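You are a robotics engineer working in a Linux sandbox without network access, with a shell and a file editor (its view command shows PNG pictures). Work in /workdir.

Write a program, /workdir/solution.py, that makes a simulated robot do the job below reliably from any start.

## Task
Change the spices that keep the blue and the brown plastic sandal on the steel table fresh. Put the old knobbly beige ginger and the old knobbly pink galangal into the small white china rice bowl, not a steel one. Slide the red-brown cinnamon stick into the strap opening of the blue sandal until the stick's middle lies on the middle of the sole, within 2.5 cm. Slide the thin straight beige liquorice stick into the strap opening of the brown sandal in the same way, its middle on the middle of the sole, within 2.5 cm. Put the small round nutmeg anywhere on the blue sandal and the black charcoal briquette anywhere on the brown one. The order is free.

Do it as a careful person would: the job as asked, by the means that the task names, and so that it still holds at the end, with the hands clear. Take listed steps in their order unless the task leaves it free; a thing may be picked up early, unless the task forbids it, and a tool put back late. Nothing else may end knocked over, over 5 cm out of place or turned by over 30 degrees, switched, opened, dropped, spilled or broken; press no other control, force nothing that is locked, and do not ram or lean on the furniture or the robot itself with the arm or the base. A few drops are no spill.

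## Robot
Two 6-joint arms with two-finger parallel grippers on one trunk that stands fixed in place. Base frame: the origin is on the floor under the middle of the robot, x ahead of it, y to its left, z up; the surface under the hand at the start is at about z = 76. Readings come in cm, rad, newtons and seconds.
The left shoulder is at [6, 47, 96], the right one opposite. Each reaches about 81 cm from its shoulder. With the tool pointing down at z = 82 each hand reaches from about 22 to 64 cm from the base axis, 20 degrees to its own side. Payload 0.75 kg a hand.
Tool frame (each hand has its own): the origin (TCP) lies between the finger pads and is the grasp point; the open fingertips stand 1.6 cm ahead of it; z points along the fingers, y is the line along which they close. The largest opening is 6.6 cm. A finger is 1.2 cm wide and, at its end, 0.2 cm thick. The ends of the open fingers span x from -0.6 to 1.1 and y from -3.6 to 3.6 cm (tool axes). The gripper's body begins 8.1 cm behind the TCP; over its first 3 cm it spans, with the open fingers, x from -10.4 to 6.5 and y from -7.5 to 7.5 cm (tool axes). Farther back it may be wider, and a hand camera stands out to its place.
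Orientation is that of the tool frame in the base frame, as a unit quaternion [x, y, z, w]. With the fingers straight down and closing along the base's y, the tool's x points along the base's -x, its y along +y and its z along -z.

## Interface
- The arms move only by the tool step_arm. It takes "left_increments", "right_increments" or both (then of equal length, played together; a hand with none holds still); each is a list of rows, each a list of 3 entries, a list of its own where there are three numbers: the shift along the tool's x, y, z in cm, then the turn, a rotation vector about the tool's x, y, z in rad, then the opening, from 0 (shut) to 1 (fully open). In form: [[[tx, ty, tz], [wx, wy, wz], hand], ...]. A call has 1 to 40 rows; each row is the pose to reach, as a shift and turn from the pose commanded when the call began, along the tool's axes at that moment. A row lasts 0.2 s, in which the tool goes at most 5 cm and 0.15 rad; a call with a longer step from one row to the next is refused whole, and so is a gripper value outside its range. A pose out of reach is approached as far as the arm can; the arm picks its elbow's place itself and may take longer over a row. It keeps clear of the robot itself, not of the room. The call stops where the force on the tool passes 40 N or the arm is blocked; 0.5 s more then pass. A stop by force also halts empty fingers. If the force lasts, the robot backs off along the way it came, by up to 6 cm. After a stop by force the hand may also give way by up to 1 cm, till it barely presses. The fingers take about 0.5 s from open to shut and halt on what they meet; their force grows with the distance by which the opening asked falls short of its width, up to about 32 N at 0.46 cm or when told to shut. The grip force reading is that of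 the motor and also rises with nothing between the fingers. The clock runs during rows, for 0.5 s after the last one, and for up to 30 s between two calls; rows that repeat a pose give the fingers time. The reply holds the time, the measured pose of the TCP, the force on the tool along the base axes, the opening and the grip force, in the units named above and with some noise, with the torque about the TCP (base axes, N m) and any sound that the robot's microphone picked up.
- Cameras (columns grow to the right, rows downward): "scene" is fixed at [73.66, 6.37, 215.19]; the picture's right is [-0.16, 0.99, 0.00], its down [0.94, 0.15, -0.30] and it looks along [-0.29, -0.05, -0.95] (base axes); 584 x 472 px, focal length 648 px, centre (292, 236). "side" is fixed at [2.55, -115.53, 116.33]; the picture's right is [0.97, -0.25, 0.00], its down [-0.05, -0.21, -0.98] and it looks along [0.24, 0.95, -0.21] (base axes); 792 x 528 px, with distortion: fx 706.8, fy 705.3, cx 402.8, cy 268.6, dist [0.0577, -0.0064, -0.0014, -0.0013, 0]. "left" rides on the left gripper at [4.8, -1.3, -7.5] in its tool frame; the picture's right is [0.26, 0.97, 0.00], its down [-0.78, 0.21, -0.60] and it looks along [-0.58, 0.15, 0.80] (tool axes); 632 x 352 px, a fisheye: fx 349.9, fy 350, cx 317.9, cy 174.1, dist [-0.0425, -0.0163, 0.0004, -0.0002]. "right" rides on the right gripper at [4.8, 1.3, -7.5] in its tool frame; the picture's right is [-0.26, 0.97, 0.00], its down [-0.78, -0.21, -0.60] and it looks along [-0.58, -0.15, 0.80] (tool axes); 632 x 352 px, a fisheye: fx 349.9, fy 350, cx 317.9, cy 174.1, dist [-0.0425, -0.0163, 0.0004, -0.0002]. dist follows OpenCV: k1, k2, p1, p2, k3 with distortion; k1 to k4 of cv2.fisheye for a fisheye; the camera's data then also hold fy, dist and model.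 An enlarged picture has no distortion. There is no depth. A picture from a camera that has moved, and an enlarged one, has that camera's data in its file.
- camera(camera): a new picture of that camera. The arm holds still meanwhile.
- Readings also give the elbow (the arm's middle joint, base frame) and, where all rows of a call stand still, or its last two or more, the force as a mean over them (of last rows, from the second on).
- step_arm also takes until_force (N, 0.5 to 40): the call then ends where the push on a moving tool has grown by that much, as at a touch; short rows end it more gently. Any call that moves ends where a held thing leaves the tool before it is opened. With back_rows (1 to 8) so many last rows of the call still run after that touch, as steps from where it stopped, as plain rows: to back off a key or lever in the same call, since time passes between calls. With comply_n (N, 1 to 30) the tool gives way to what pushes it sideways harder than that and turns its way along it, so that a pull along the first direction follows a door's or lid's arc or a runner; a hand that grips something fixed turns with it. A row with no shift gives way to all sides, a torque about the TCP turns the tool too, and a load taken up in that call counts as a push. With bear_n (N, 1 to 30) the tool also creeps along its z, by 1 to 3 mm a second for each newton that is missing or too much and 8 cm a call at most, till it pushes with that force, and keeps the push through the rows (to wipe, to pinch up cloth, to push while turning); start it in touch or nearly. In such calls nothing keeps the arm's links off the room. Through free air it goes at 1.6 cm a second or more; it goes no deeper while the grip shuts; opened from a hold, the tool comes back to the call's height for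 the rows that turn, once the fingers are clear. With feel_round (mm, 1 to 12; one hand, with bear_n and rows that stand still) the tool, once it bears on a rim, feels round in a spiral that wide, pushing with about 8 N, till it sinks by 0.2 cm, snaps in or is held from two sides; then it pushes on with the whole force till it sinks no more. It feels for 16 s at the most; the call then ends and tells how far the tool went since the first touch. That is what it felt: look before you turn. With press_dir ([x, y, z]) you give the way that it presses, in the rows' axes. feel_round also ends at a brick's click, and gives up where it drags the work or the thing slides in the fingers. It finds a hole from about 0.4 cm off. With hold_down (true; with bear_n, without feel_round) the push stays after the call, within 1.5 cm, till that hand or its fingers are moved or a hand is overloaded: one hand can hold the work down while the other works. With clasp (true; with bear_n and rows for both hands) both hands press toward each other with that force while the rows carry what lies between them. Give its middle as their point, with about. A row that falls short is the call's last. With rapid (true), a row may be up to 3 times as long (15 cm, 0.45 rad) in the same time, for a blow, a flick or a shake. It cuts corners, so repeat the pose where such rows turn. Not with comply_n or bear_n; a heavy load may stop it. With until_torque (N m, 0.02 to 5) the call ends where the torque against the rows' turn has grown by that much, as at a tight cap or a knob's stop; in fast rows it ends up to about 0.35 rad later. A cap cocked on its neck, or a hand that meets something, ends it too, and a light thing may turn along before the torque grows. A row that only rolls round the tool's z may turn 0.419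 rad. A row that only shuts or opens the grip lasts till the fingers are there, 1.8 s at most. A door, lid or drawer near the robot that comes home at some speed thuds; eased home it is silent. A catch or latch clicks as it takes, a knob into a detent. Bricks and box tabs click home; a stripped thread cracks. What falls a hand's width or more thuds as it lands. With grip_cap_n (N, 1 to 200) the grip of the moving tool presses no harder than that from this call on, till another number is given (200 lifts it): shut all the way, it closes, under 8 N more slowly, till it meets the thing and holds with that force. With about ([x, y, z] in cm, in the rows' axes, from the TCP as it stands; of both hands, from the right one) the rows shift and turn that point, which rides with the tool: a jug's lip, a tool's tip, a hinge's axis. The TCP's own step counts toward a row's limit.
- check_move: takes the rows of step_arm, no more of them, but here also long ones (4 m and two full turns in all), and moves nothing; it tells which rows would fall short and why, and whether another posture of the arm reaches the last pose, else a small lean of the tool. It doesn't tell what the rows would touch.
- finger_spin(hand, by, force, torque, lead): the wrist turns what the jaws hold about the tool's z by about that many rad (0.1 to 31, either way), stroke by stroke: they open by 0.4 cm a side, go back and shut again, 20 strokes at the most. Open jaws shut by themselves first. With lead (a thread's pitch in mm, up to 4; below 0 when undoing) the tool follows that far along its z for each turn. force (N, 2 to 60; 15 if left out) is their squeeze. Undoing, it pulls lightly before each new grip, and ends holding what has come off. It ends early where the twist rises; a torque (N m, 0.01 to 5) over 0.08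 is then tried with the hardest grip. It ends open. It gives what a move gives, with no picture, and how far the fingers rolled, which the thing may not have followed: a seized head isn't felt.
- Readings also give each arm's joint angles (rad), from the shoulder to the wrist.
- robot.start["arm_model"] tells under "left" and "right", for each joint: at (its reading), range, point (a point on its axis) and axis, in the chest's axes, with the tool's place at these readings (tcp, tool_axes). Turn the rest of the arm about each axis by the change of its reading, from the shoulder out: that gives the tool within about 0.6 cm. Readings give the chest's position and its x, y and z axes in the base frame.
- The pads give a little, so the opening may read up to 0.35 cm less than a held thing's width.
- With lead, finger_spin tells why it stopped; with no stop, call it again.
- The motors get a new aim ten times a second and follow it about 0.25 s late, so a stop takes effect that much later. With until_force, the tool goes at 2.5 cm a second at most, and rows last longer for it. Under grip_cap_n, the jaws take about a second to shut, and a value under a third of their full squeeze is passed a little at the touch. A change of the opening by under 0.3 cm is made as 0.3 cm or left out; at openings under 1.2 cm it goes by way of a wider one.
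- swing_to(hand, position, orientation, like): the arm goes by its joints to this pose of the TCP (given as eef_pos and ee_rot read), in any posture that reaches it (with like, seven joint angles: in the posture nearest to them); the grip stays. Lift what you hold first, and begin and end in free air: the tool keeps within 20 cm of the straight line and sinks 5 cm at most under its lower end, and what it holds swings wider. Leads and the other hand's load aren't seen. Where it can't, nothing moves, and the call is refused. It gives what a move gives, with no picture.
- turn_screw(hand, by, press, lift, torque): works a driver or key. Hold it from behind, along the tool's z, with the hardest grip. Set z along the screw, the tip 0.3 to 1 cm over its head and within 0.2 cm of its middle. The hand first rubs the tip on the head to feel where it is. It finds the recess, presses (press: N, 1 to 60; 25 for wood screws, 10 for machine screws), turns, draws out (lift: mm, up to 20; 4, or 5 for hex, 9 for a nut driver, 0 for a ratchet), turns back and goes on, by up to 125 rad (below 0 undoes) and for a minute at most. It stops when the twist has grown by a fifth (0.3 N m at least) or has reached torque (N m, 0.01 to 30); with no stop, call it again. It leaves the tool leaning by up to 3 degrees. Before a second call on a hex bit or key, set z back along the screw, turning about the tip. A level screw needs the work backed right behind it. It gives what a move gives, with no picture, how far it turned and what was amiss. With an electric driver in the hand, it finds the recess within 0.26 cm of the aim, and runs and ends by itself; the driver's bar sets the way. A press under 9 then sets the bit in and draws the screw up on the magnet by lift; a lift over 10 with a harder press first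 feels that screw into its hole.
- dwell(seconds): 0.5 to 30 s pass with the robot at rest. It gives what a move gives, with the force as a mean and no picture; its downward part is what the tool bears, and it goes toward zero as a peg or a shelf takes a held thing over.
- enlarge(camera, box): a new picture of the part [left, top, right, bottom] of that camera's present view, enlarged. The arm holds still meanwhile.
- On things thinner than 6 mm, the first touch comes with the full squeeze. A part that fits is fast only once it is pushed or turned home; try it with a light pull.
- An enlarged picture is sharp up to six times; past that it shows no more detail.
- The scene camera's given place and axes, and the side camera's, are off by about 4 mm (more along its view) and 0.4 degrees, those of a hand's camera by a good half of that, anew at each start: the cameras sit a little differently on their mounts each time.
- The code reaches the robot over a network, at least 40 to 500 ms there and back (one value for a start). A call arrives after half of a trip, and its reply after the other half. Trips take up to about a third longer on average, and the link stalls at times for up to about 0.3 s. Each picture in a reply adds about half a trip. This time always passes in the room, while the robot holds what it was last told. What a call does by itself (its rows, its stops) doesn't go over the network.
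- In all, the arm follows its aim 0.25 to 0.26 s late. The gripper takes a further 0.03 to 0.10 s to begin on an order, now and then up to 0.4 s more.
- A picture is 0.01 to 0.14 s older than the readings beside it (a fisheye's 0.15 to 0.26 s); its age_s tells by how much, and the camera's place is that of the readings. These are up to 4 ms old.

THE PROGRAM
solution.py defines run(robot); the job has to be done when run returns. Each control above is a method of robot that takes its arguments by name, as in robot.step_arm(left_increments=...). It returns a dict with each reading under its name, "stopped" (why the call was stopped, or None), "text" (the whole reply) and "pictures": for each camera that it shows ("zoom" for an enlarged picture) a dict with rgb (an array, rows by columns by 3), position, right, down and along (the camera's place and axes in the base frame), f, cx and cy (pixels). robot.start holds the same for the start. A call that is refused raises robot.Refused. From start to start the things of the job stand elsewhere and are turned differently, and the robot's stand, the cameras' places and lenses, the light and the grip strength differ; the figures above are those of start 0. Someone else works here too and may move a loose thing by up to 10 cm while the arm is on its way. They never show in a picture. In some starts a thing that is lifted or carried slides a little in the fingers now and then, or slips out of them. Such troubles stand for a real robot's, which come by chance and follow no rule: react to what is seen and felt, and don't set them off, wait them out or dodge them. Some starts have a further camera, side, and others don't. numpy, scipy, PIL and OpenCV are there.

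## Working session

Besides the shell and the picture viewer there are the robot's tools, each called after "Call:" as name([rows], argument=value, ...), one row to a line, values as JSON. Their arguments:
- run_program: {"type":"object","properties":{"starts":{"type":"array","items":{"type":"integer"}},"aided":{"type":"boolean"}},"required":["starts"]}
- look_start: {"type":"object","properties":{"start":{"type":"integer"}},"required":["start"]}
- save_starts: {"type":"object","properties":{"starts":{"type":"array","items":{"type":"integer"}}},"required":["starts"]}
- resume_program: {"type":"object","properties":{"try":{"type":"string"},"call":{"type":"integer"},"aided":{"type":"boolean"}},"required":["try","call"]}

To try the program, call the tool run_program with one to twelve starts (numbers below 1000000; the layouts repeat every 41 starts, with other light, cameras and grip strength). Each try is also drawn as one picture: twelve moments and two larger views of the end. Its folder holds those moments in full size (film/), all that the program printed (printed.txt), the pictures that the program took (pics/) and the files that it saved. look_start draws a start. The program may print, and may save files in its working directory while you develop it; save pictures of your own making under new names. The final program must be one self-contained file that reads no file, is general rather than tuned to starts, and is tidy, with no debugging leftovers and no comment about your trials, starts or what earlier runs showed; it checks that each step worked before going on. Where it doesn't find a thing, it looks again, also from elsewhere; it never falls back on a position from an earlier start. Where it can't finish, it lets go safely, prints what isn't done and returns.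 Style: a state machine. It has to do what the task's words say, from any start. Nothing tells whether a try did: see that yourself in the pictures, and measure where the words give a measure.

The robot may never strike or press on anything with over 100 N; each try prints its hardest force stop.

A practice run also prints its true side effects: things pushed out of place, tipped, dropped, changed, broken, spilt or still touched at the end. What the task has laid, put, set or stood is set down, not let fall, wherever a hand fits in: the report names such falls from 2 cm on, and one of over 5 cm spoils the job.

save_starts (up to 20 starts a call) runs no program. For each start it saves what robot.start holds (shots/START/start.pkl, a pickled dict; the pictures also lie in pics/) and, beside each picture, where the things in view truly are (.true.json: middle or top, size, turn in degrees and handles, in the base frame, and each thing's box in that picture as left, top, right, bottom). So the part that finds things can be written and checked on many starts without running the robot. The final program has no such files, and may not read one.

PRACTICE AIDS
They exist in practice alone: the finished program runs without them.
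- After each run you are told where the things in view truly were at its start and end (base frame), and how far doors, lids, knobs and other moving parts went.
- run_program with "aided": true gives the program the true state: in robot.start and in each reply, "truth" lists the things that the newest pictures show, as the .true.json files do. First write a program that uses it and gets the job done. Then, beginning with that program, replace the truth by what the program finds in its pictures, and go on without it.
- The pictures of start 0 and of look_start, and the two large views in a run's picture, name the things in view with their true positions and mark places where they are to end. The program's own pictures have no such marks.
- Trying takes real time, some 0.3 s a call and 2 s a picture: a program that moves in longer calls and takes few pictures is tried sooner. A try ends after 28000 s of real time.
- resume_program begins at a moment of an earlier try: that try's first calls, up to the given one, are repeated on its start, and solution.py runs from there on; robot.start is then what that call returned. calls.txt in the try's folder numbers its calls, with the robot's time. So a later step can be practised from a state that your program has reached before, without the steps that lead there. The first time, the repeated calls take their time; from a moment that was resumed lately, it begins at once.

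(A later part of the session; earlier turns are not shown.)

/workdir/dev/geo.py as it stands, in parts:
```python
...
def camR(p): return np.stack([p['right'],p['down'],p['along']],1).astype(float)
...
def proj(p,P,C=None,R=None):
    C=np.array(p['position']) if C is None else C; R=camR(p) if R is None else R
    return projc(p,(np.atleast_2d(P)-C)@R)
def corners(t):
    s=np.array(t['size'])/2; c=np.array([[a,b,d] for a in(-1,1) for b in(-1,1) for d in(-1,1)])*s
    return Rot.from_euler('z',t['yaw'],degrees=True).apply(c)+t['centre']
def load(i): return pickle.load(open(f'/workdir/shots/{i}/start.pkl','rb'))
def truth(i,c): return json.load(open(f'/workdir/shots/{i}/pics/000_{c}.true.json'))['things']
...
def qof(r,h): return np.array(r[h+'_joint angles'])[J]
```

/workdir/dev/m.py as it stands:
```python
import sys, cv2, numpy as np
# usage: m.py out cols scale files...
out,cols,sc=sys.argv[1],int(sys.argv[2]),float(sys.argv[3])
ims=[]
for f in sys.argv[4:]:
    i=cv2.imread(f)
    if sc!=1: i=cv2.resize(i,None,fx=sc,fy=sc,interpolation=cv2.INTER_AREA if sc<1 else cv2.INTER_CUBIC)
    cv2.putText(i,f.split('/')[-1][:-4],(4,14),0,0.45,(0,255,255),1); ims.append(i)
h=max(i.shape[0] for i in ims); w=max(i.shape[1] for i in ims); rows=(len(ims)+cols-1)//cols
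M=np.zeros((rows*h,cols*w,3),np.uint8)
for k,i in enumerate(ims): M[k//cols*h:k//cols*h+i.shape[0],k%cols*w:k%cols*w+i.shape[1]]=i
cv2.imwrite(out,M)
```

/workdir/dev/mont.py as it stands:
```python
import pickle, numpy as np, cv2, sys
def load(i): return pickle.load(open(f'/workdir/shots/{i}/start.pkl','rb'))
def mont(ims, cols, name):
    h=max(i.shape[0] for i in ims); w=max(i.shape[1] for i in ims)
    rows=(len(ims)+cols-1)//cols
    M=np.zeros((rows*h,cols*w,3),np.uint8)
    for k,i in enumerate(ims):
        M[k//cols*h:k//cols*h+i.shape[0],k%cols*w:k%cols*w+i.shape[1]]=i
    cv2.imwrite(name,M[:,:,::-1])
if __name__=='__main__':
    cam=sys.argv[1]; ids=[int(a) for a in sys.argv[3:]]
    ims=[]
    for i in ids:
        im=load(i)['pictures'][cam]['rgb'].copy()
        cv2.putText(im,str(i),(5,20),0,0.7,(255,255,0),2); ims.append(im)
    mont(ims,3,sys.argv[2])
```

Call:
run_program(starts=[0,11,22], aided=true)

```text
start 0: the program ran to its end; ended at 255 s after 138 calls; force stops 0; side effects: none; picture: runs/004_start0/film.png
truly, at the start (base frame, cm): ginger piece middle [52.1, -12.2, 78.8], turned 163.0 degrees; green-flowered rice bowl middle [34.5, 23.1, 78.8], turned 46.0 degrees; galangal piece middle [44.0, 3.7, 78.9], turned -180.0 degrees; cinnamon piece middle [34.4, -23.7, 76.5], turned -180.0 degrees; plastic sandal middle [59.0, -14.4, 79.0], turned -17.0 degrees; liquorice piece middle [30.7, 4.8, 76.5], turned -180.0 degrees; plastic sandal middle [51.2, 4.0, 79.0], turned 0.0 degrees; nutmeg middle [27.5, -2.4, 76.9], turned -127.0 degrees; charcoal briquette middle [51.2, 17.1, 80.5], turned 88.0 degrees; sugar cane press wheel middle [61.4, 20.1, 103.4], turned to 0.0 degrees (shut 0.0, open 360.0); sugar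 cane press upper roller middle [61.4, 33.0, 105.5], turned to 0.0 degrees (shut 0.0, open 360.0); sugar cane press lower roller middle [61.4, 33.0, 96.8], turned to -0.0 degrees (shut 0.0, open 360.0); ice shaver spiked plate middle [58.4, -39.0, 106.5], turned to 0.0 degrees (shut 0.0, open 360.0); glass mug middle [51.6, 33.0, 82.2], turned -180.0 degrees; ice shaver clamp middle [58.4, -39.0, 119.4], slid to 0.0 (shut 0.0, open 8.5); green-flowered soup bowl middle [56.9, -39.0, 81.1], turned 90.0 degrees
truly, at the end (base frame, cm): ginger piece middle [52.1, -12.2, 78.8], turned 163.0 degrees; green-flowered rice bowl middle [34.5, 23.1, 78.8], turned 46.0 degrees; galangal piece middle [44.0, 3.7, 78.9], turned -180.0 degrees; cinnamon piece middle [34.3, -23.7, 76.5], turned -179.0 degrees; plastic sandal middle [59.0, -14.4, 79.0], turned -17.0 degrees; liquorice piece middle [30.5, 6.9, 76.5], turned 180.0 degrees; plastic sandal middle [51.2, 4.0, 79.0], turned 0.0 degrees; nutmeg middle [27.5, -2.4, 76.9], turned -127.0 degrees; charcoal briquette middle [51.2, 17.1, 80.5], turned 88.0 degrees; ice shaver spiked plate middle [58.4, -39.0, 106.5], turned to 0.0 degrees (shut 0.0, open 360.0); glass mug middle [51.6, 33.0, 82.2], turned -180.0 degrees; ice shaver clamp middle [58.4, -39.0, 119.4], slid to 0.0 (shut 0.0, open 8.5); sugar cane press upper roller middle [61.4, 33.0, 105.5], turned to 0.0 degrees (shut 0.0, open 360.0); sugar cane press wheel middle [61.4, 20.1, 103.4], turned to 0.0 degrees (shut 0.0, open 360.0); sugar cane press lower roller middle [61.4, 33.0, 96.8], turned to -0.0 degrees (shut 0.0, open 360.0); green-flowered soup bowl middle [56.9, -39.0, 81.1], turned 90.0 degrees
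truly, parts that move: sugar cane press wheel turns from 0 (shut) to 360 (open) degrees: 0 at the start, 0 to 0 on the way, 0 at the end; sugar cane press upper roller turns from 0 (shut) to 360 (open) degrees: 0 at the start, 0 to 0 on the way, 0 at the end; sugar cane press lower roller turns from 0 (shut) to 360 (open) degrees: -0 at the start, -0 to -0 on the way, -0 at the end; ice shaver spiked plate turns from 0 (shut) to 360 (open) degrees: 0 at the start, 0 to 0 on the way, 0 at the end; ice shaver clamp slides from 0 (shut) to 85 (open) mm: 0 at the start, 0 to 0 on the way, 0 at the end
76.0, 76.9]}
held left cmd [33.08 -2.56 94.03] err [-0.07 -0.06  0.6 ] rot [-0.06 -0.25 -0.37] F [-14.4, 25.8, -6.0] w 0.0 24.3 t 227.5 None []
held left cmd [33.08 -2.56 91.03] err [ 0.06 -0.25  0.88] rot [-0.36 -0.44 -0.26] F [2.7, -5.5, 7.7] w 0.0 24.0 t 228.7 None []
    {'name': 'liquorice piece', 'centre': [30.7, 4.8, 76.5], 'size': [7.1, 1.5, 0.9], 'yaw': -180.0, 'tilt': 0, 'foot_top_z': [76.0, 76.9]}
held left cmd [32.96 -5.74 94.28] err [ 0.04  0.03 -1.38] rot [1.68 0.71 0.07] F [12.4, -19.0, -0.9] w 0.0 24.2 t 230.7 None []
held left cmd [32.96 -5.74 91.28] err [0.07 0.04 0.22] rot [ 0.27 -0.06 -0.06] F [4.7, -7.6, 3.5] w 0.0 24.5 t 231.9 None []
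    {'name': 'liquorice piece', 'centre': [30.7, 4.8, 76.5], 'size': [7.1, 1.5, 0.9], 'yaw': -180.0, 'tilt': 0, 'foot_top_z': [76.0, 76.9]}
held left cmd [36.06 -7.61 93.72] err [ 0.16 -0.02  0.66] rot [-0.44 -0.11  0.51] F [3.0, -2.8, 4.9] w 0.0 24.7 t 234.7 None []
held left cmd [36.06 -7.61 90.72] err [ 0.07 -0.11  1.08] rot [-0.63 -0.2   0.07] F [0.4, -2.5, 5.7] w 0.0 24.0 t 235.8 None []
    {'name': 'liquorice piece', 'centre': [30.7, 4.8, 76.5], 'size': [7.1, 1.5, 0.9], 'yaw': -180.0, 'tilt': 0, 'foot_top_z': [76.0, 76.9]}
held left cmd [42.95 -3.8  94.21] err [-0.14 -0.17 -1.46] rot [ 1.02  1.18 -0.22] F [8.0, -11.3, -5.5] w 0.0 23.9 t 239.0 None []
held left cmd [42.95 -3.8  91.21] err [ 0.03 -0.27  1.22] rot [-0.62 -0.13 -0.05] F [2.7, -3.3, 6.1] w 0.0 24.8 t 240.2 None []
    {'name': 'liquorice piece', 'centre': [30.7, 4.8, 76.5], 'size': [7.1, 1.5, 0.9], 'yaw': -180.0, 'tilt': 0, 'foot_top_z': [76.0, 76.9]}
held left cmd [30.7  4.8 92.5] err [-0.02  0.07 -0.79] rot [0.57 0.57 0.34] F [2.2, -2.5, -5.2] w 0.0 24.0 t 242.6 None []
go left cmd [30.7  4.8 80.5] err [ 0.24 -0.37  1.02] rot [-0.92 -0.46  0.11] F [1.9, -2.9, 5.2] w 0.0 24.5 t 244.4 None []
go left cmd [30.7  4.8 74.5] err [ 0.22 -0.47  3.42] rot [-1.26 -0.69  0.  ] F [-0.7, 0.2, 0.2] w 0.0 23.8 t 247.9 stopped in row 14 (left hand): the force on the tool changed by as much as was asked; the commanded pose now lies on the row's line, as far along as the tool got []
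go left cmd [30.92  4.33 77.92] err [ 0.02 -0.13  0.21] rot [-0.23 -0.11 -0.  ] F [0.3, -1.3, 2.1] w 3.98 0.0 t 249.7 None []
go left cmd [30.92  4.33 92.92] err [-0.2   0.27 -1.77] rot [ 1.72  0.91 -0.23] F [0.2, -2.5, -7.8] w 4.0 0.2 t 251.7 None []
go left cmd [ 20.  28. 104.] err [ 0.08 -0.06  0.99] rot [-1.37 -0.92  0.34] F [6.3, -10.1, 3.7] w 6.6 0.1 t 254.8 None []

start 11: the program ran to its end; ended at 246 s after 138 calls; force stops 0; side effects: liquorice piece1 broken; picture: runs/004_start11/film.png
truly, at the start (base frame, cm): ginger piece middle [42.5, -3.1, 78.8], turned -169.0 degrees; green-flowered rice bowl middle [39.0, 35.5, 78.8], turned 179.0 degrees; galangal piece middle [44.0, 13.7, 78.9], turned -180.0 degrees; cinnamon piece middle [38.6, -27.0, 76.5], turned -180.0 degrees; plastic sandal middle [49.6, -1.7, 79.0], turned 11.0 degrees; liquorice piece middle [30.6, 6.0, 76.5], turned -180.0 degrees; plastic sandal middle [51.2, 14.0, 79.0], turned 0.0 degrees; nutmeg middle [28.3, -7.0, 76.9], turned -98.0 degrees; charcoal briquette middle [59.0, 24.2, 80.5], turned -124.0 degrees; sugar cane press wheel middle [61.4, 30.1, 103.4], turned to 0.0 degrees (shut 0.0, open 360.0); sugar cane press upper roller middle [61.4, 43.0, 105.5], turned to 0.0 degrees (shut 0.0, open 360.0); sugar cane press lower roller middle [61.4, 43.0, 96.8], turned to -0.0 degrees (shut 0.0, open 360.0); glass mug middle [51.6, 43.0, 82.2], turned -180.0 degrees; ice shaver spiked plate middle [58.4, -29.0, 106.5], turned to 0.0 degrees (shut 0.0, open 360.0); ice shaver clamp middle [58.4, -29.0, 119.4], slid to 0.0 (shut 0.0, open 8.5); green-flowered soup bowl middle [56.9, -29.0, 81.1], turned 90.0 degrees
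truly, at the end (base frame, cm): ginger piece middle [42.5, -3.1, 78.8], turned -169.0 degrees; green-flowered rice bowl middle [39.0, 35.5, 78.8], turned 179.0 degrees; galangal piece middle [44.0, 13.7, 78.9], turned -180.0 degrees; cinnamon piece middle [38.7, -26.8, 76.5], turned -179.0 degrees; plastic sandal middle [49.6, -1.7, 79.0], turned 11.0 degrees; liquorice piece middle [30.4, 5.0, 76.5], turned 177.0 degrees; plastic sandal middle [51.2, 14.0, 79.0], turned 0.0 degrees; nutmeg middle [28.3, -7.0, 76.9], turned -98.0 degrees; charcoal briquette middle [59.0, 24.2, 80.5], turned -124.0 degrees; ice shaver spiked plate middle [58.4, -29.0, 106.5], turned to 0.0 degrees (shut 0.0, open 360.0); ice shaver clamp middle [58.4, -29.0, 119.4], slid to 0.0 (shut 0.0, open 8.5); sugar cane press wheel middle [61.4, 30.1, 103.4], turned to 0.0 degrees (shut 0.0, open 360.0); ice shaver wheel middle [58.4, -42.4, 116.0], turned to 0.0 degrees (shut 0.0, open 360.0); glass mug middle [51.6, 43.0, 82.2], turned -180.0 degrees; green-flowered soup bowl middle [56.9, -29.0, 81.1], turned 90.0 degrees; sugar cane press upper roller middle [61.4, 43.0, 105.5], turned to 0.0 degrees (shut 0.0, open 360.0)
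truly, parts that move: sugar cane press wheel turns from 0 (shut) to 360 (open) degrees: 0 at the start, 0 to 0 on the way, 0 at the end; sugar cane press upper roller turns from 0 (shut) to 360 (open) degrees: 0 at the start, 0 to 0 on the way, 0 at the end; sugar cane press lower roller turns from 0 (shut) to 360 (open) degrees: -0 at the start, -0 to -0 on the way, -0 at the end; ice shaver spiked plate turns from 0 (shut) to 360 (open) degrees: 0 at the start, 0 to 0 on the way, 0 at the end; ice shaver clamp slides from 0 (shut) to 85 (open) mm: 0 at the start, 0 to 0 on the way, 0 at the end; ice shaver wheel turns from 0 (shut) to 360 (open) degrees: 0 at the start, 0 to 0 on the way, 0 at the end
]}
held left cmd [41.53 -6.76 91.88] err [-0.    0.2   0.27] rot [-0.11  0.06  0.22] F [-19.5, 24.5, -4.4] w 0.9 32.9 t 220.5 None []
held left cmd [41.53 -6.76 88.88] err [ 0.19 -0.1   0.91] rot [-0.66 -0.16  0.3 ] F [4.2, -4.4, 7.3] w 0.9 33.2 t 221.7 None []
    {'name': 'liquorice piece', 'centre': [41.6, -7.8, 88.6], 'size': [7.1, 1.5, 0.9], 'yaw': 121.0, 'tilt': 29, 'foot_top_z': [86.5, 90.8]}
held left cmd [30.63 -9.74 95.17] err [0.03 0.06 0.33] rot [-0.27 -0.03 -0.06] F [-14.1, 33.0, -8.8] w 0.9 32.8 t 223.5 None []
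held left cmd [30.63 -9.74 92.17] err [ 0.06 -0.02 -0.09] rot [0.24 0.25 0.09] F [8.4, -18.4, 5.5] w 0.9 33.2 t 224.6 None []
    {'name': 'liquorice piece', 'centre': [30.5, -10.6, 90.8], 'size': [7.1, 1.5, 0.9], 'yaw': 126.0, 'tilt': 14, 'foot_top_z': [89.5, 92.2]}
held left cmd [38.33 11.78 92.95] err [-0.07 -0.04 -0.87] rot [0.43 1.05 0.06] F [11.6, -12.9, -3.4] w 0.9 33.5 t 227.0 None []
held left cmd [38.33 11.78 89.95] err [ 0.02 -0.18  0.81] rot [-0.96 -0.26  0.13] F [3.3, -2.2, 6.8] w 0.9 32.9 t 228.1 None []
    {'name': 'liquorice piece', 'centre': [38.5, 10.5, 90.1], 'size': [7.1, 1.5, 0.9], 'yaw': 133.0, 'tilt': 45, 'foot_top_z': [87.2, 93.0]}
held left cmd [28.14 -6.8  94.8 ] err [0.12 0.23 0.38] rot [-0.32 -0.27 -0.01] F [-11.3, 25.7, -5.4] w 0.9 32.5 t 230.5 None []
held left cmd [28.14 -6.8  91.8 ] err [ 0.24 -0.07  0.89] rot [-0.77 -0.44  0.23] F [3.8, -5.9, 6.0] w 0.9 33.2 t 231.7 None []
    {'name': 'liquorice piece', 'centre': [28.1, -7.7, 91.4], 'size': [7.1, 1.5, 0.9], 'yaw': 137.0, 'tilt': 14, 'foot_top_z': [90.2, 92.7]}
held left cmd [30.6  6.  92.5] err [-0.11 -0.13 -1.18] rot [ 0.57  0.69 -0.34] F [10.9, -20.3, -1.8] w 0.9 33.3 t 233.9 None []
go left cmd [30.6  6.  80.5] err [ 0.11 -0.48  0.97] rot [-1.26 -0.46 -0.23] F [2.8, -4.9, 5.7] w 0.9 32.9 t 235.6 None []
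go left cmd [30.6  6.  74.5] err [ 0.12 -0.48  3.27] rot [-1.26 -0.46 -0.11] F [2.9, -5.5, 1.2] w 0.9 33.2 t 239.1 stopped in row 14 (left hand): the force on the tool changed by as much as was asked; the commanded pose now lies on the row's line, as far along as the tool got []
go left cmd [30.72  5.52 77.77] err [-0.03  0.05  0.04] rot [ 0.23 -0.   -0.11] F [-1.8, 4.5, -0.5] w 4.0 0.0 t 240.8 None []
go left cmd [30.72  5.52 92.77] err [-0.23  0.35 -1.58] rot [ 1.61  0.91 -0.23] F [-0.9, 1.3, -9.8] w 4.0 0.0 t 242.8 None []
go left cmd [ 20.  28. 104.] err [-0.03 -0.23  0.72] rot [-1.95 -1.03  0.11] F [7.4, -11.3, 4.7] w 6.59 0.1 t 245.9 None []

start 22: the program ran to its end; ended at 249 s after 138 calls; force stops 2, the hardest at 54 N; side effects: liquorice piece1 broken; picture: runs/004_start22/film.png
truly, at the start (base frame, cm): ginger piece middle [44.0, -3.0, 78.8], turned 180.0 degrees; green-flowered rice bowl middle [33.7, 39.2, 78.8], turned 43.0 degrees; galangal piece middle [44.0, 13.7, 78.9], turned 180.0 degrees; cinnamon piece middle [42.4, -27.1, 76.5], turned -180.0 degrees; plastic sandal middle [51.3, -3.0, 79.0], turned 0.0 degrees; liquorice piece middle [34.9, 4.2, 76.5], turned 180.0 degrees; plastic sandal middle [51.3, 14.0, 79.0], turned 0.0 degrees; nutmeg middle [32.0, -1.5, 76.9], turned -143.0 degrees; charcoal briquette middle [58.7, 28.9, 80.5], turned -48.0 degrees; sugar cane press wheel middle [61.4, 30.0, 103.4], turned to 0.0 degrees (shut 0.0, open 360.0); ice shaver spiked plate middle [58.4, -29.0, 106.5], turned to 0.0 degrees (shut 0.0, open 360.0); sugar cane press upper roller middle [61.4, 43.0, 105.5], turned to 0.0 degrees (shut 0.0, open 360.0); sugar cane press lower roller middle [61.4, 43.0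, 96.8], turned to -0.0 degrees (shut 0.0, open 360.0); glass mug middle [51.6, 43.0, 82.2], turned -180.0 degrees; green-flowered soup bowl middle [56.9, -29.0, 81.1], turned 90.0 degrees; ice shaver clamp middle [58.4, -29.0, 119.4], slid to 0.0 (shut 0.0, open 8.5)
truly, at the end (base frame, cm): ginger piece middle [44.0, -3.0, 78.8], turned 180.0 degrees; green-flowered rice bowl middle [33.7, 39.2, 78.8], turned 43.0 degrees; galangal piece middle [44.0, 13.7, 78.9], turned 180.0 degrees; cinnamon piece middle [42.4, -27.1, 76.5], turned -180.0 degrees; plastic sandal middle [51.3, -3.0, 79.0], turned 0.0 degrees; liquorice piece middle [33.9, 8.4, 76.4], turned -170.0 degrees; plastic sandal middle [51.3, 14.0, 79.0], turned 0.0 degrees; nutmeg middle [32.0, -1.5, 76.9], turned -143.0 degrees; charcoal briquette middle [58.7, 28.9, 80.5], turned -48.0 degrees; ice shaver spiked plate middle [58.4, -29.0, 106.5], turned to 0.0 degrees (shut 0.0, open 360.0); ice shaver clamp middle [58.4, -29.0, 119.4], slid to 0.0 (shut 0.0, open 8.5); sugar cane press wheel middle [61.4, 30.0, 103.4], turned to 0.0 degrees (shut 0.0, open 360.0); ice shaver wheel middle [58.4, -42.4, 116.0], turned to 0.0 degrees (shut 0.0, open 360.0); glass mug middle [51.6, 43.0, 82.2], turned -180.0 degrees; green-flowered soup bowl middle [56.9, -29.0, 81.1], turned 90.0 degrees; sugar cane press upper roller middle [61.4, 43.0, 105.5], turned to 0.0 degrees (shut 0.0, open 360.0)
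truly, parts that move: sugar cane press wheel turns from 0 (shut) to 360 (open) degrees: 0 at the start, 0 to 0 on the way, 0 at the end; ice shaver spiked plate turns from 0 (shut) to 360 (open) degrees: 0 at the start, 0 to 0 on the way, 0 at the end; sugar cane press upper roller turns from 0 (shut) to 360 (open) degrees: 0 at the start, 0 to 0 on the way, 0 at the end; sugar cane press lower roller turns from 0 (shut) to 360 (open) degrees: -0 at the start, -0 to -0 on the way, -0 at the end; ice shaver clamp slides from 0 (shut) to 85 (open) mm: 0 at the start, 0 to 0 on the way, 0 at the end; ice shaver wheel turns from 0 (shut) to 360 (open) degrees: 0 at the start, 0 to 0 on the way, 0 at the end
ld left cmd [41.53 -6.86 91.88] err [0.06 0.25 0.34] rot [-0.43 -0.11  0.03] F [-18.3, 24.0, -3.4] w 0.87 30.0 t 224.7 None []
held left cmd [41.53 -6.86 88.88] err [ 0.23 -0.05  1.  ] rot [-0.77 -0.42  0.2 ] F [4.0, -6.1, 5.4] w 0.87 29.7 t 226.1 None []
    {'name': 'liquorice piece', 'centre': [41.8, -8.0, 89.2], 'size': [7.1, 1.5, 0.9], 'yaw': 130.0, 'tilt': 30, 'foot_top_z': [87.0, 91.3]}
held left cmd [30.63 -9.84 95.17] err [-0.02  0.18  0.4 ] rot [-0.31 -0.16 -0.2 ] F [-13.8, 32.8, -8.8] w 0.87 29.9 t 227.9 None []
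held left cmd [30.63 -9.84 92.17] err [-0.01  0.08 -0.07] rot [ 0.05  0.06 -0.15] F [8.0, -19.1, 5.7] w 0.87 29.9 t 229.2 None []
    {'name': 'liquorice piece', 'centre': [30.5, -10.7, 91.2], 'size': [7.1, 1.5, 0.9], 'yaw': 134.0, 'tilt': 15, 'foot_top_z': [89.8, 92.5]}
held left cmd [38.33 11.68 92.95] err [-0.22 -0.25 -0.65] rot [0.46 1.01 0.08] F [9.8, -13.1, -3.1] w 0.87 30.2 t 231.6 None []
held left cmd [38.33 11.68 89.95] err [ 0.03 -0.36  1.  ] rot [-0.88 -0.32  0.06] F [2.5, -2.1, 6.8] w 0.87 30.0 t 232.8 None []
    {'name': 'liquorice piece', 'centre': [38.8, 10.3, 90.6], 'size': [7.1, 1.5, 0.9], 'yaw': 145.0, 'tilt': 46, 'foot_top_z': [87.7, 93.6]}
held left cmd [28.14 -6.9  94.8 ] err [0.15 0.21 0.47] rot [-0.09 -0.62  0.04] F [-11.2, 25.9, -5.7] w 0.87 30.1 t 235.2 None []
held left cmd [28.14 -6.9  91.8 ] err [0.18 0.   1.07] rot [-0.75 -0.7   0.26] F [2.6, -5.6, 6.2] w 0.87 29.7 t 236.5 None []
    {'name': 'liquorice piece', 'centre': [28.1, -7.8, 91.9], 'size': [7.1, 1.5, 0.9], 'yaw': 145.0, 'tilt': 14, 'foot_top_z': [90.7, 93.1]}
held left cmd [34.9  4.2 92.5] err [-0.1  -0.1  -1.26] rot [ 0.8   0.92 -0.23] F [6.6, -10.6, -4.0] w 0.87 30.0 t 238.7 None []
go left cmd [34.9  4.2 80.5] err [ 0.   -0.16  0.91] rot [-0.8  -0.34  0.  ] F [0.7, -2.0, 5.9] w 0.87 29.7 t 240.5 None []
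go left cmd [34.9  4.2 74.5] err [-0.15  0.02  5.99] rot [0.   0.23 0.  ] F [-3.5, 3.0, -2.1] w 0.87 30.4 t 241.9 stopped in row 4 (left hand): the force on the tool changed by as much as was asked; the commanded pose now lies on the row's line, as far along as the tool got []
go left cmd [34.75  4.22 80.49] err [-0.05  0.16  0.04] rot [ 0.34  0.23 -0.12] F [-5.2, 7.5, -2.0] w 3.95 0.0 t 243.7 None []
go left cmd [34.75  4.22 95.49] err [ 0.11 -0.06 -1.49] rot [1.26 0.8  0.11] F [-0.8, 0.7, -8.2] w 3.95 0.0 t 245.8 None []
go left cmd [ 20.  28. 104.] err [-0.16  0.04  1.01] rot [-2.06 -1.26  0.11] F [6.5, -10.6, 6.2] w 6.57 0.2 t 249.0 None []
```

```bash
cd /workdir; grep -h "stopped" runs/004_start22/printed.txt | cut -c1-260; grep -h "^grip" runs/004_start*/printed.txt | cut -c1-200; cat > dev/a2.py <<'E'
import sys; sys.path.insert(0,'dev')
from geo import *
np.set_printoptions(precision=2,suppress=True,linewidth=200)
def Rz(a): return Rot.from_rotvec([0,0,a]).as_matrix()
def Ry(a): return Rot.from_rotvec([0,a,0]).as_matrix()
def fk(h,q):
    s=-1 if h=='left' else 1
    p=np.array([6,-47*s,96.]); R=Rz(s*q[0])@Ry(q[1]); p1=p+R@[5.955,0,30]; R=R@Ry(q[2]); p2=p1+R@[0,0,30]
    R=R@Rz(s*q[3])@Ry(q[4])@Rz(s*q[5]); return p2+R@[0,0,19.98],R,p1,p2
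for st in (0,11,22):
  L=pickle.load(open(f'runs/004_start{st}/log.pkl','rb'))
  for h,n in (('right','cinn'),('left','liq')):
    D=[]
    for r in L:
        if r['tag']=='held' and r['cmd'][0]==h and r[h+'_gripper_width']>0.5:
            t=[t for t in r['truth'] if t['name'].startswith(n)]
            if t: D.append((qof(r,h),np.array(r[h+'_eef_pos']),Rot.from_quat(r[h+'_ee_rot']).as_matrix(),np.array(t[0]['centre']),t[0]['yaw'],t[0]['tilt']))
    if not D: continue
    print(st,h,len(D))
    loc=np.array([R.T@(c-p) for q,p,R,c,y,t in D]); print('  local mean',loc.mean(0),'sd',loc.std(0))
    def res0(x): return np.concatenate([p+R@x[:3]+x[3:6]-c for q,p,R,c,y,t in D])
    s=least_squares(res0,np.zeros(6)); print('  const',s.x,'rms',s.fun.reshape(-1,3).std(0))
    def res(x,full=False):
        out=[];ang=[]
        for q,p,R,c,y,t in D:
            p0,R0,e,w=fk(h,q); sh=np.array([6,47 if h=='left' else -47,96])
            rad=(p0-sh)*[1,1,0]; rad/=np.linalg.norm(rad)
            tq=np.array([0,(0.5*(e-sh)+0.8*(w-sh)+0.5*(p0-sh))@rad,(0.8*(w-e)+0.5*(p0-e))@rad,0,0,0])/50
            p1,R1,_,_=fk(h,q+x[3:9]+tq*np.r_[0,x[9:11],0,0,0])
            out.append(p+p1-p0+R1@x[:3]+x[13:16]-c)
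            d=R1@Rot.from_euler('zy',x[11:13]).apply([1,0,0])
            ang.append(((np.degrees(np.arctan2(d[1],d[0]))-y+90)%180-90))
        return np.r_[np.concatenate(out),np.array(ang)*0.1,x[3:11]*0.5,x[13:16]*0.1]
    s=least_squares(res,np.zeros(16)); n3=3*len(D)
    print('  joint',s.x[:3],np.degrees(s.x[3:13]),s.x[13:],'rms',s.fun[:n3].reshape(-1,3).std(0),'yaw',s.fun[n3:n3+len(D)].std()*10)
    if st==11 and h=='right':
        for (q,p,R,c,y,t),l in list(zip(D,loc))[::4]: print('    ',p,R[:,2],c-p,y,t,np.degrees(np.arctan2(R[1,0],R[0,0])).round(1))
E
python3 dev/a2.py
```

```text
go right cmd [ 42.4 -27.1  80.5] err [0.91 1.47 6.16] rot [ 3.44 -4.7  -2.41] F [-9.2, 0.2, 5.6] w 4.6 0.0 t 10.6 stopped in row 5 (right hand): the force on the tool passed its limit at 46 N (the readings are from after the stop); the commanded pose is now th
go right cmd [ 42.4 -27.1  74.5] err [ 0.76  1.27 12.22] rot [ 2.98 -4.36 -1.38] F [3.2, 2.2, 0.3] w 4.6 0.0 t 11.8 stopped in row 2 (right hand): the force on the tool changed by as much as was asked; the commanded pose now lies on the row's line, as far alon
go right cmd [ 42.4 -27.1  80.5] err [1.05 1.11 6.22] rot [ 3.1  -5.28 -2.52] F [-6.7, -1.8, -1.3] w 0.0 0.1 t 114.7 stopped in row 6 (right hand): the force on the tool passed its limit at 54 N (the readings are from after the stop); the commanded pose is now
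go right cmd [ 42.4 -27.1  74.5] err [ 0.94  0.94 12.24] rot [ 2.87 -4.93 -1.6 ] F [-4.9, -0.9, 1.2] w 0.0 0.1 t 115.8 stopped in row 2 (right hand): the force on the tool changed by as much as was asked; the commanded pose now lies on the row's line, as far a
go left cmd [34.9  4.2 74.5] err [ 0.2  -0.05  3.1 ] rot [ 0.11 -0.23 -0.23] F [-2.3, 4.3, 1.0] w 4.6 0.8 t 130.9 stopped in row 12 (left hand): the force on the tool changed by as much as was asked; the commanded pose now lies on the row's line, as far along 
go left cmd [34.9  4.2 74.5] err [-0.15  0.02  5.99] rot [0.   0.23 0.  ] F [-3.5, 3.0, -2.1] w 0.87 30.4 t 241.9 stopped in row 4 (left hand): the force on the tool changed by as much as was asked; the commanded pose now lies on the row's line, as far along a
grip right cmd [ 34.77 -23.31  77.62] err [ 0.02 -0.05  0.01] rot [-0.11  0.   -0.  ] F [-0.3, -1.3, 0.5] w 1.3 32.4 t 14.9 None []
grip left cmd [30.9   4.69 79.71] err [-0.12  0.13  0.05] rot [0.46 0.23 0.12] F [-3.6, 7.7, -1.9] w 0.0 24.3 t 133.2 None []
grip right cmd [ 38.88 -26.65  77.65] err [ 0.01 -0.01  0.02] rot [0. 0. 0.] F [-3.5, -2.2, 0.2] w 1.28 33.3 t 15.1 None []
grip left cmd [30.8   5.81 77.77] err [0.07 0.04 0.01] rot [ 0.23 -0.23  0.  ] F [-3.1, 5.7, 0.2] w 0.9 33.5 t 132.2 None []
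grip right cmd [ 43.16 -25.83  86.72] err [ 0.02 -0.04  0.01] rot [ 0.    0.   -0.11] F [-0.3, 0.3, -1.1] w 0.0 22.0 t 14.0 None []
grip left cmd [35.1   4.15 77.6 ] err [0.02 0.   0.01] rot [ 0.11 -0.11 -0.11] F [-1.4, 3.8, -0.1] w 0.87 30.2 t 133.2 None []
0 right 54
  local mean [ 0.34 -0.39  1.21] sd [0.22 0.19 0.11]
  const [ 0.59 -0.14  1.39  0.23 -0.38  0.14] rms [0.12 0.12 0.11]
  joint [0.42 0.   1.18] [-0.13 -0.06 -0.12  0.45  1.45 -0.    0.04  0.14 -1.39 -0.73] [ 0.44 -0.08  0.02] rms [0.03 0.03 0.02] yaw 0.31453000384386803
11 right 54
  local mean [ 0.24 -0.19  1.25] sd [0.2  0.11 0.11]
  const [ 0.37 -0.13  1.33  0.13 -0.11  0.08] rms [0.17 0.1  0.13]
  joint [0.35 0.01 1.12] [ 0.45 -0.02  0.12 -1.46  1.49 -0.    0.04 -0.47  0.96 -0.22] [ 0.4   0.11 -0.09] rms [0.03 0.03 0.04] yaw 0.2654412882274258
     [ 38.35 -27.17  91.34] [-0.02 -0.01 -1.  ] [-0.25 -0.33 -1.14] 180.0 3 179.9
     [43.43 -6.97 89.83] [ 0.01 -0.   -1.  ] [-0.13 -0.13 -1.13] 149.0 2 149.5
     [30.55  3.34 91.2 ] [ 0.09  0.22 -0.97] [ 0.05  0.16 -1.1 ] 146.0 12 146.5
     [28.5   3.56 91.85] [ 0.01  0.   -1.  ] [ 0.   -0.16 -1.05] 149.0 2 149.5
     [42.2  -4.31 90.82] [ 0.22  0.12 -0.97] [ 0.1   0.01 -1.22] 165.0 14 164.6
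     [40.98  1.21 89.62] [ 0.08  0.7  -0.71] [-0.58  1.09 -0.92] 153.0 44 151.9
     [35.96 -5.18 90.11] [ 0.01  0.   -1.  ] [-0.06 -0.32 -1.11] -169.0 2 -169.3
     [33.23  0.17 92.12] [ 0.34  0.37 -0.87] [ 0.37  0.13 -1.22] -143.0 29 -143.9
     [39.84 -2.57 92.66] [ 0.41  0.28 -0.87] [ 0.56 -0.13 -1.16] -108.0 29 -107.8
     [28.9  -0.06 93.43] [ 0.46  0.55 -0.7 ] [ 0.7   0.46 -1.03] -151.0 46 -151.9
     [37.67 -9.97 93.34] [ 0.01  0.   -1.  ] [-0.07 -0.53 -1.14] -142.0 2 -141.9
     [34.3  10.86 89.12] [ 0.22  0.45 -0.86] [ 0.2   0.64 -1.12] 133.0 28 133.1
     [31.88  2.52 89.87] [ 0.34  0.37 -0.86] [ 0.32  0.48 -1.07] 148.0 30 148.4
     [33.28 -2.74 89.59] [ 0.01 -0.01 -1.  ] [-0.08 -0.26 -1.09] 168.0 3 168.5
11 left 54
  local mean [ 0.13 -0.38  1.28] sd [0.34 0.22 0.15]
  const [ 0.07  0.01  0.73 -0.17 -0.57 -0.47] rms [0.1  0.16 0.15]
  joint [0.12 0.02 1.19] [ 0.34 -0.07 -0.03 -1.28 -1.61  0.    0.1   0.02  1.65  1.78] [-0.57 -0.13 -0.07] rms [0.03 0.03 0.04] yaw 0.365114498409734
22 left 54
  local mean [-0.14 -0.34  1.1 ] sd [0.31 0.2  0.1 ]
  const [-0.17  0.02  0.77 -0.16 -0.5  -0.25] rms [0.13 0.14 0.13]
  joint [-0.12  0.02  1.24] [ 0.05 -0.   -0.34 -0.12 -1.63  0.   -0.06  0.48 -5.83  1.35] [-0.53 -0.01 -0.  ] rms [0.03 0.03 0.03] yaw 0.26806551753274127
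```

```bash
cd /workdir; cat >> dev/geo.py <<'E'
def Rz(a): return Rot.from_rotvec([0,0,a]).as_matrix()
def Ry(a): return Rot.from_rotvec([0,a,0]).as_matrix()
def fk(h,q):
    s=-1 if h=='left' else 1
    p=np.array([6,-47*s,96.]); R=Rz(s*q[0])@Ry(q[1]); p1=p+R@[5.955,0,30]; R=R@Ry(q[2]); p2=p1+R@[0,0,30]
    R=R@Rz(s*q[3])@Ry(q[4])@Rz(s*q[5]); return p2+R@[0,0,19.98],R,p1,p2
def ik_near(h,p,R,q0):
    def f(q):
        a,B,_,_=fk(h,q); return np.r_[a-p,Rot.from_matrix(B@R.T).as_rotvec()*20]
    return least_squares(f,q0).x
E
grep -h "passed its limit" runs/004_start22/printed.txt | head -1 | cut -c150-500; python3 - <<'E'
import sys; sys.path.insert(0,'dev')
from geo import *
import matplotlib
E
python3 - <<'E'
import sys; sys.path.insert(0,'/workdir/dev')
from geo import *
np.set_printoptions(precision=2,suppress=True,linewidth=200)
for st,h in ((0,'right'),(11,'right'),(0,'left'),(11,'left')):
  L=[r for r in pickle.load(open(f'runs/004_start{st}/log.pkl','rb')) if 'cmd' in r and r['cmd'][0]==h and r['tag']=='held']
  E=[];Dq=[];prev=None;F=[]
  for r in L:
    q=qof(r,h); qc=ik_near(h,r['cmd'][1],r['cmd'][2],q)
    if prev is not None: E.append(np.degrees(qc-q)); Dq.append(np.degrees(q-prev)); F.append(np.r_[r[h+'_ft_force'],r[h+'_moment']])
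    prev=q
  E=np.array(E);Dq=np.array(Dq)
  print(st,h)
  for j in range(6):
    small=(np.arange(len(E))%2==1)
    o=[]
    for m in (small,~small):
      a=E[m&(Dq[:,j]>0.3),j]; b=E[m&(Dq[:,j]<-0.3),j]
      o.append('+ %5.2f(%.2f,%2d) - %5.2f(%.2f,%2d)'%(np.median(a) if len(a) else 0,a.std() if len(a) else 0,len(a),np.median(b) if len(b) else 0,b.std() if len(b) else 0,len(b)))
    print('  j',j,'short',o[0],' long',o[1],' max',E[:,j].min().round(2),E[:,j].max().round(2))
E
```

```text
force on the tool passed its limit at 46 N (the readings are from after the stop); the commanded pose is now the measured one []
0 right
  j 0 short +  0.00(0.00, 0) -  0.00(0.00, 0)  long +  0.12(0.13,13) - -0.17(0.07,12)  max -0.25 0.45
  j 1 short +  0.42(0.18,19) -  0.00(0.00, 0)  long +  0.44(0.23,13) - -1.53(0.31,13)  max -1.81 0.81
  j 2 short +  0.35(0.24,26) -  0.00(0.00, 0)  long +  0.30(0.17,12) - -0.50(0.38,15)  max -1.01 0.99
  j 3 short +  0.03(0.25, 8) - -0.33(0.40, 8)  long +  0.00(0.31,13) - -0.14(0.62,12)  max -1.78 1.02
  j 4 short +  0.00(0.00, 0) - -0.28(0.26,26)  long +  0.17(0.29,16) - -0.39(0.15,11)  max -0.87 0.6
  j 5 short +  0.33(0.34, 8) -  0.04(0.19, 8)  long +  0.31(0.56,14) -  0.06(0.29,13)  max -0.91 1.9
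11 right
  j 0 short +  0.00(0.00, 0) -  0.00(0.00, 0)  long +  0.11(0.05,12) - -0.15(0.11,14)  max -0.23 0.19
  j 1 short +  0.30(0.17,18) -  0.00(0.00, 0)  long +  0.33(0.18,16) - -1.99(0.33,11)  max -2.3 0.61
  j 2 short +  0.33(0.20,26) -  0.00(0.00, 0)  long +  0.33(0.27,11) - -0.33(0.30,16)  max -0.69 1.12
  j 3 short +  0.77(0.31, 7) -  0.29(0.50, 7)  long +  0.57(0.30,14) -  0.29(0.37,13)  max -0.07 1.57
  j 4 short +  0.00(0.00, 0) - -0.37(0.18,26)  long +  0.03(0.27,16) - -0.30(0.28,11)  max -0.92 0.37
  j 5 short + -0.01(0.43, 8) - -0.47(0.27, 7)  long + -0.03(0.34,13) - -0.35(0.30,14)  max -1.23 0.3
0 left
  j 0 short +  0.00(0.00, 0) -  0.00(0.00, 0)  long +  0.16(0.14,13) - -0.07(0.09,13)  max -0.25 0.41
  j 1 short +  0.66(0.16,12) -  0.00(0.00, 0)  long +  0.54(0.27,12) - -1.53(0.33,12)  max -1.9 1.07
  j 2 short +  0.73(0.43,26) -  0.00(0.00, 0)  long +  0.73(0.21,10) -  0.00(0.45,17)  max -0.36 2.45
  j 3 short +  0.07(1.08,10) - -1.18(0.53, 3)  long +  0.08(0.46,14) - -0.36(0.65,13)  max -3.24 0.85
  j 4 short +  0.00(0.00, 0) - -0.75(0.27,26)  long + -0.29(0.31,16) - -0.51(0.24,11)  max -1.58 0.19
  j 5 short +  0.71(0.63, 4) - -0.15(1.06,11)  long +  0.45(0.64,12) - -0.19(0.27,15)  max -0.97 3.26
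11 left
  j 0 short +  0.00(0.00, 0) -  0.00(0.00, 0)  long +  0.15(0.12,12) -  0.02(0.13,15)  max -0.12 0.38
  j 1 short +  0.76(0.17,17) -  0.00(0.00, 0)  long +  0.79(0.21,11) - -1.57(0.22,12)  max -1.74 1.19
  j 2 short +  0.37(0.25,26) -  0.00(0.00, 0)  long +  0.20(0.25,13) - -0.59(0.33,14)  max -1.57 0.87
  j 3 short + -0.36(0.90, 9) - -0.49(0.31, 3)  long + -0.24(0.57,12) - -0.29(0.24,11)  max -3.07 0.12
  j 4 short +  0.00(0.00, 0) - -0.29(0.25,26)  long +  0.12(0.32,15) - -0.14(0.30,12)  max -0.81 0.99
  j 5 short +  0.17(0.21, 3) -  0.16(0.78,12)  long +  0.39(0.26,13) -  0.09(0.53,14)  max -0.35 2.67Traceback (most recent call last):
  File "<stdin>", line 3, in <module>
ModuleNotFoundError: No module named 'matplotlib'
```

```bash
cd /workdir; cat > dev/ov.py <<'E'
import sys; sys.path.insert(0,'/workdir/dev')
from geo import *
from mont import mont
def alltruth(i):
    T={}
    for c in ('scene','side','left','right'):
        for t in truth(i,c): T.setdefault(t['name'],t)
    return T
def fixcam(i,c):
    p=load(i)['pictures'][c]; P=[];U=[]
    for t in truth(i,c):
        if 'box' in t and t['name'].split()[0] in('ginger','galangal','cinnamon','liquorice','nutmeg','charcoal'):
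            b=np.array(t['box'],float); u=proj(p,corners(t)); 
            if (b[2:]-b[:2]).prod()>0.3*(u.max(0)-u.min(0)).prod(): P.append(t['centre']);U.append((b[:2]+b[2:])/2)
    P=np.array(P);U=np.array(U)
    def cam(x): return np.array(p['position'])+x[:3], Rot.from_rotvec(x[3:]).as_matrix()@camR(p)
    s=least_squares(lambda x:np.r_[(proj(p,P,*cam(x))-U).ravel()/0.7,x[:3]/0.5,x[3:]/0.007],np.zeros(6),loss='soft_l1')
    return cam(s.x)
def draw(p,C,R,boxes,caps,sc=1,im=None):
    im=p['rgb'].copy() if im is None else im
    if sc!=1: im=cv2.resize(im,None,fx=sc,fy=sc,interpolation=cv2.INTER_CUBIC)
    def line(a,b,col):
        u=proj(p,np.linspace(a,b,6),C,R)*sc; cv2.polylines(im,[np.round(u).astype(np.int32)],False,col,1,cv2.LINE_AA)
    for lo,hi in boxes:
        c=np.array([[(lo,hi)[a][0],(lo,hi)[b][1],(lo,hi)[d][2]] for a in(0,1) for b in(0,1) for d in(0,1)],float)
        for a in range(8):
            for k in(1,2,4):
                if not a&k: line(c[a],c[a|k],(255,0,255))
    for a,b,r in caps:
        a=np.array(a,float);b=np.array(b,float); n=np.cross(b-a+1e-6,a-C); n*=r/np.linalg.norm(n)
        line(a+n,b+n,(255,255,0)); line(a-n,b-n,(255,255,0)); line(a+n,a-n,(255,255,0)); line(b+n,b-n,(255,255,0))
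    return im
def ring(c,r,axis,tube,n=16):
    t=np.linspace(0,2*np.pi,n+1); u,v=[np.eye(3)[k] for k in range(3) if k!=axis]
    P=np.array(c)+r*(np.cos(t)[:,None]*u+np.sin(t)[:,None]*v); return [(P[k],P[k+1],tube) for k in range(n)]
def model():
    # relative to wheel hub xy
    B=[((-14,0.5,76),(10,22.5,77.3)),((-5,3.5,77),(5,19.5,111.5)),((-33,7,100),(-5,16,103)),((5,7,99),(30,16,101))]
    K=ring((0,0,104.5),17,1,1.0)+[((0,0,87.5),(0,-9,87.5),1.4),((0,0,104.5),(0,4,104.5),1.3)]
    sx,sy=-3,-60.5
    B+=[((sx-12,sy-11,76),(sx+13,sy+11,77.4))]
    K+=ring((sx-1.5,sy,84.9),8.6,2,0.2)+ring((sx,sy,97),5.5,2,0.2)+ring((sx,sy,90),5.5,2,0.2)+ring((sx,sy,106.5),4,2,0.5)
    K+=[((sx,sy,106),(sx,sy,125),1),((sx+7,sy+8,77),(sx+7,sy+8,116),1.3),((sx+7,sy-8,77),(sx+7,sy-8,116),1.3)]+ring((sx,sy-12.5,116),13,1,1)
    return B,K
def shifted(B,K,o):
    o=np.array([o[0],o[1],0]); return [(np.array(a)+o,np.array(b)+o) for a,b in B],[(np.array(a)+o,np.array(b)+o,r) for a,b,r in K]
def hub(i): return np.array(alltruth(i)['sugar cane press wheel']['pivot'])
if __name__=='__main__':
    ims=[]
    for a in sys.argv[2:]:
        c,i,box=a.split(':'); i=int(i); p=load(i)['pictures'][c]; C,R=fixcam(i,c)
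        x0,y0,x1,y1=[int(v) for v in box.split(',')]; sc=min(760/(x1-x0),620/(y1-y0))
        im=draw(p,C,R,*shifted(*model(),hub(i)),sc=sc); ims.append(im[int(y0*sc):int(y1*sc),int(x0*sc):int(x1*sc)])
    mont(ims,2,sys.argv[1])
E
python3 dev/mont.py side view/a.png 2 4 10 13 16 23; python3 -c "
import sys; sys.path.insert(0,'dev')
from geo import *
for i in range(31): print(i,load(i)['pictures']['side']['position'],end='; ')
"; python3 dev/m.py view/a.png 1 0.7 view/a.png
python3 dev/ov.py view/b.png side:0:340,40,660,340 side:0:500,0,792,490 scene:10:0,280,340,472 scene:12:340,40,584,340 scene:0:320,220,584,472 scene:24:0,280,230,472
```

```text
0 [   2.55 -115.53  116.33]; 1 [  3.91  80.06 123.99]; 2 [ -0.18 -96.29 128.38]; 3 [ 28.3  -79.75 113.55]; 4 [ 17.47 -72.36 122.99]; 5 [ 35.26 -75.31 109.82]; 6 [-38.83  50.86 126.02]; 7 [  35.93 -117.03  120.22]; 8 [ 25.79 -97.   111.3 ]; 9 [ 26.44  80.74 109.72]; 10 [ 16.44 -77.07 109.42]; 11 [ 24.69 -74.52 117.63]; 12 [ 32.87 -69.69 126.8 ]; 13 [ 21.   -75.82 112.23]; 14 [ 17.56  90.64 109.56]; 15 [ 24.02 -81.2  115.54]; 16 [ 30.79 -85.77 116.23]; 17 [ 24.02 -91.24 109.93]; 18 [ 18.32 -82.77 115.22]; 19 [  7.15 -82.35 111.06]; 20 [   8.27 -118.51  117.  ]; 21 [  13.9  -124.04  128.4 ]; 22 [  0.76  83.02 127.39]; 23 [ 11.49 -88.79 115.02]; 24 [ 29.07 -73.91 115.6 ]; 25 [  -4.3 -119.3  118. ]; 26 [ -4.74 -82.31 121.86]; 27 [ 14.83 -81.68 117.99]; 28 [  5.36  84.19 108.74]; 29 [  3.27 -99.88 133.49]; 30 [  12.7  -115.37  118.42]; 
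```

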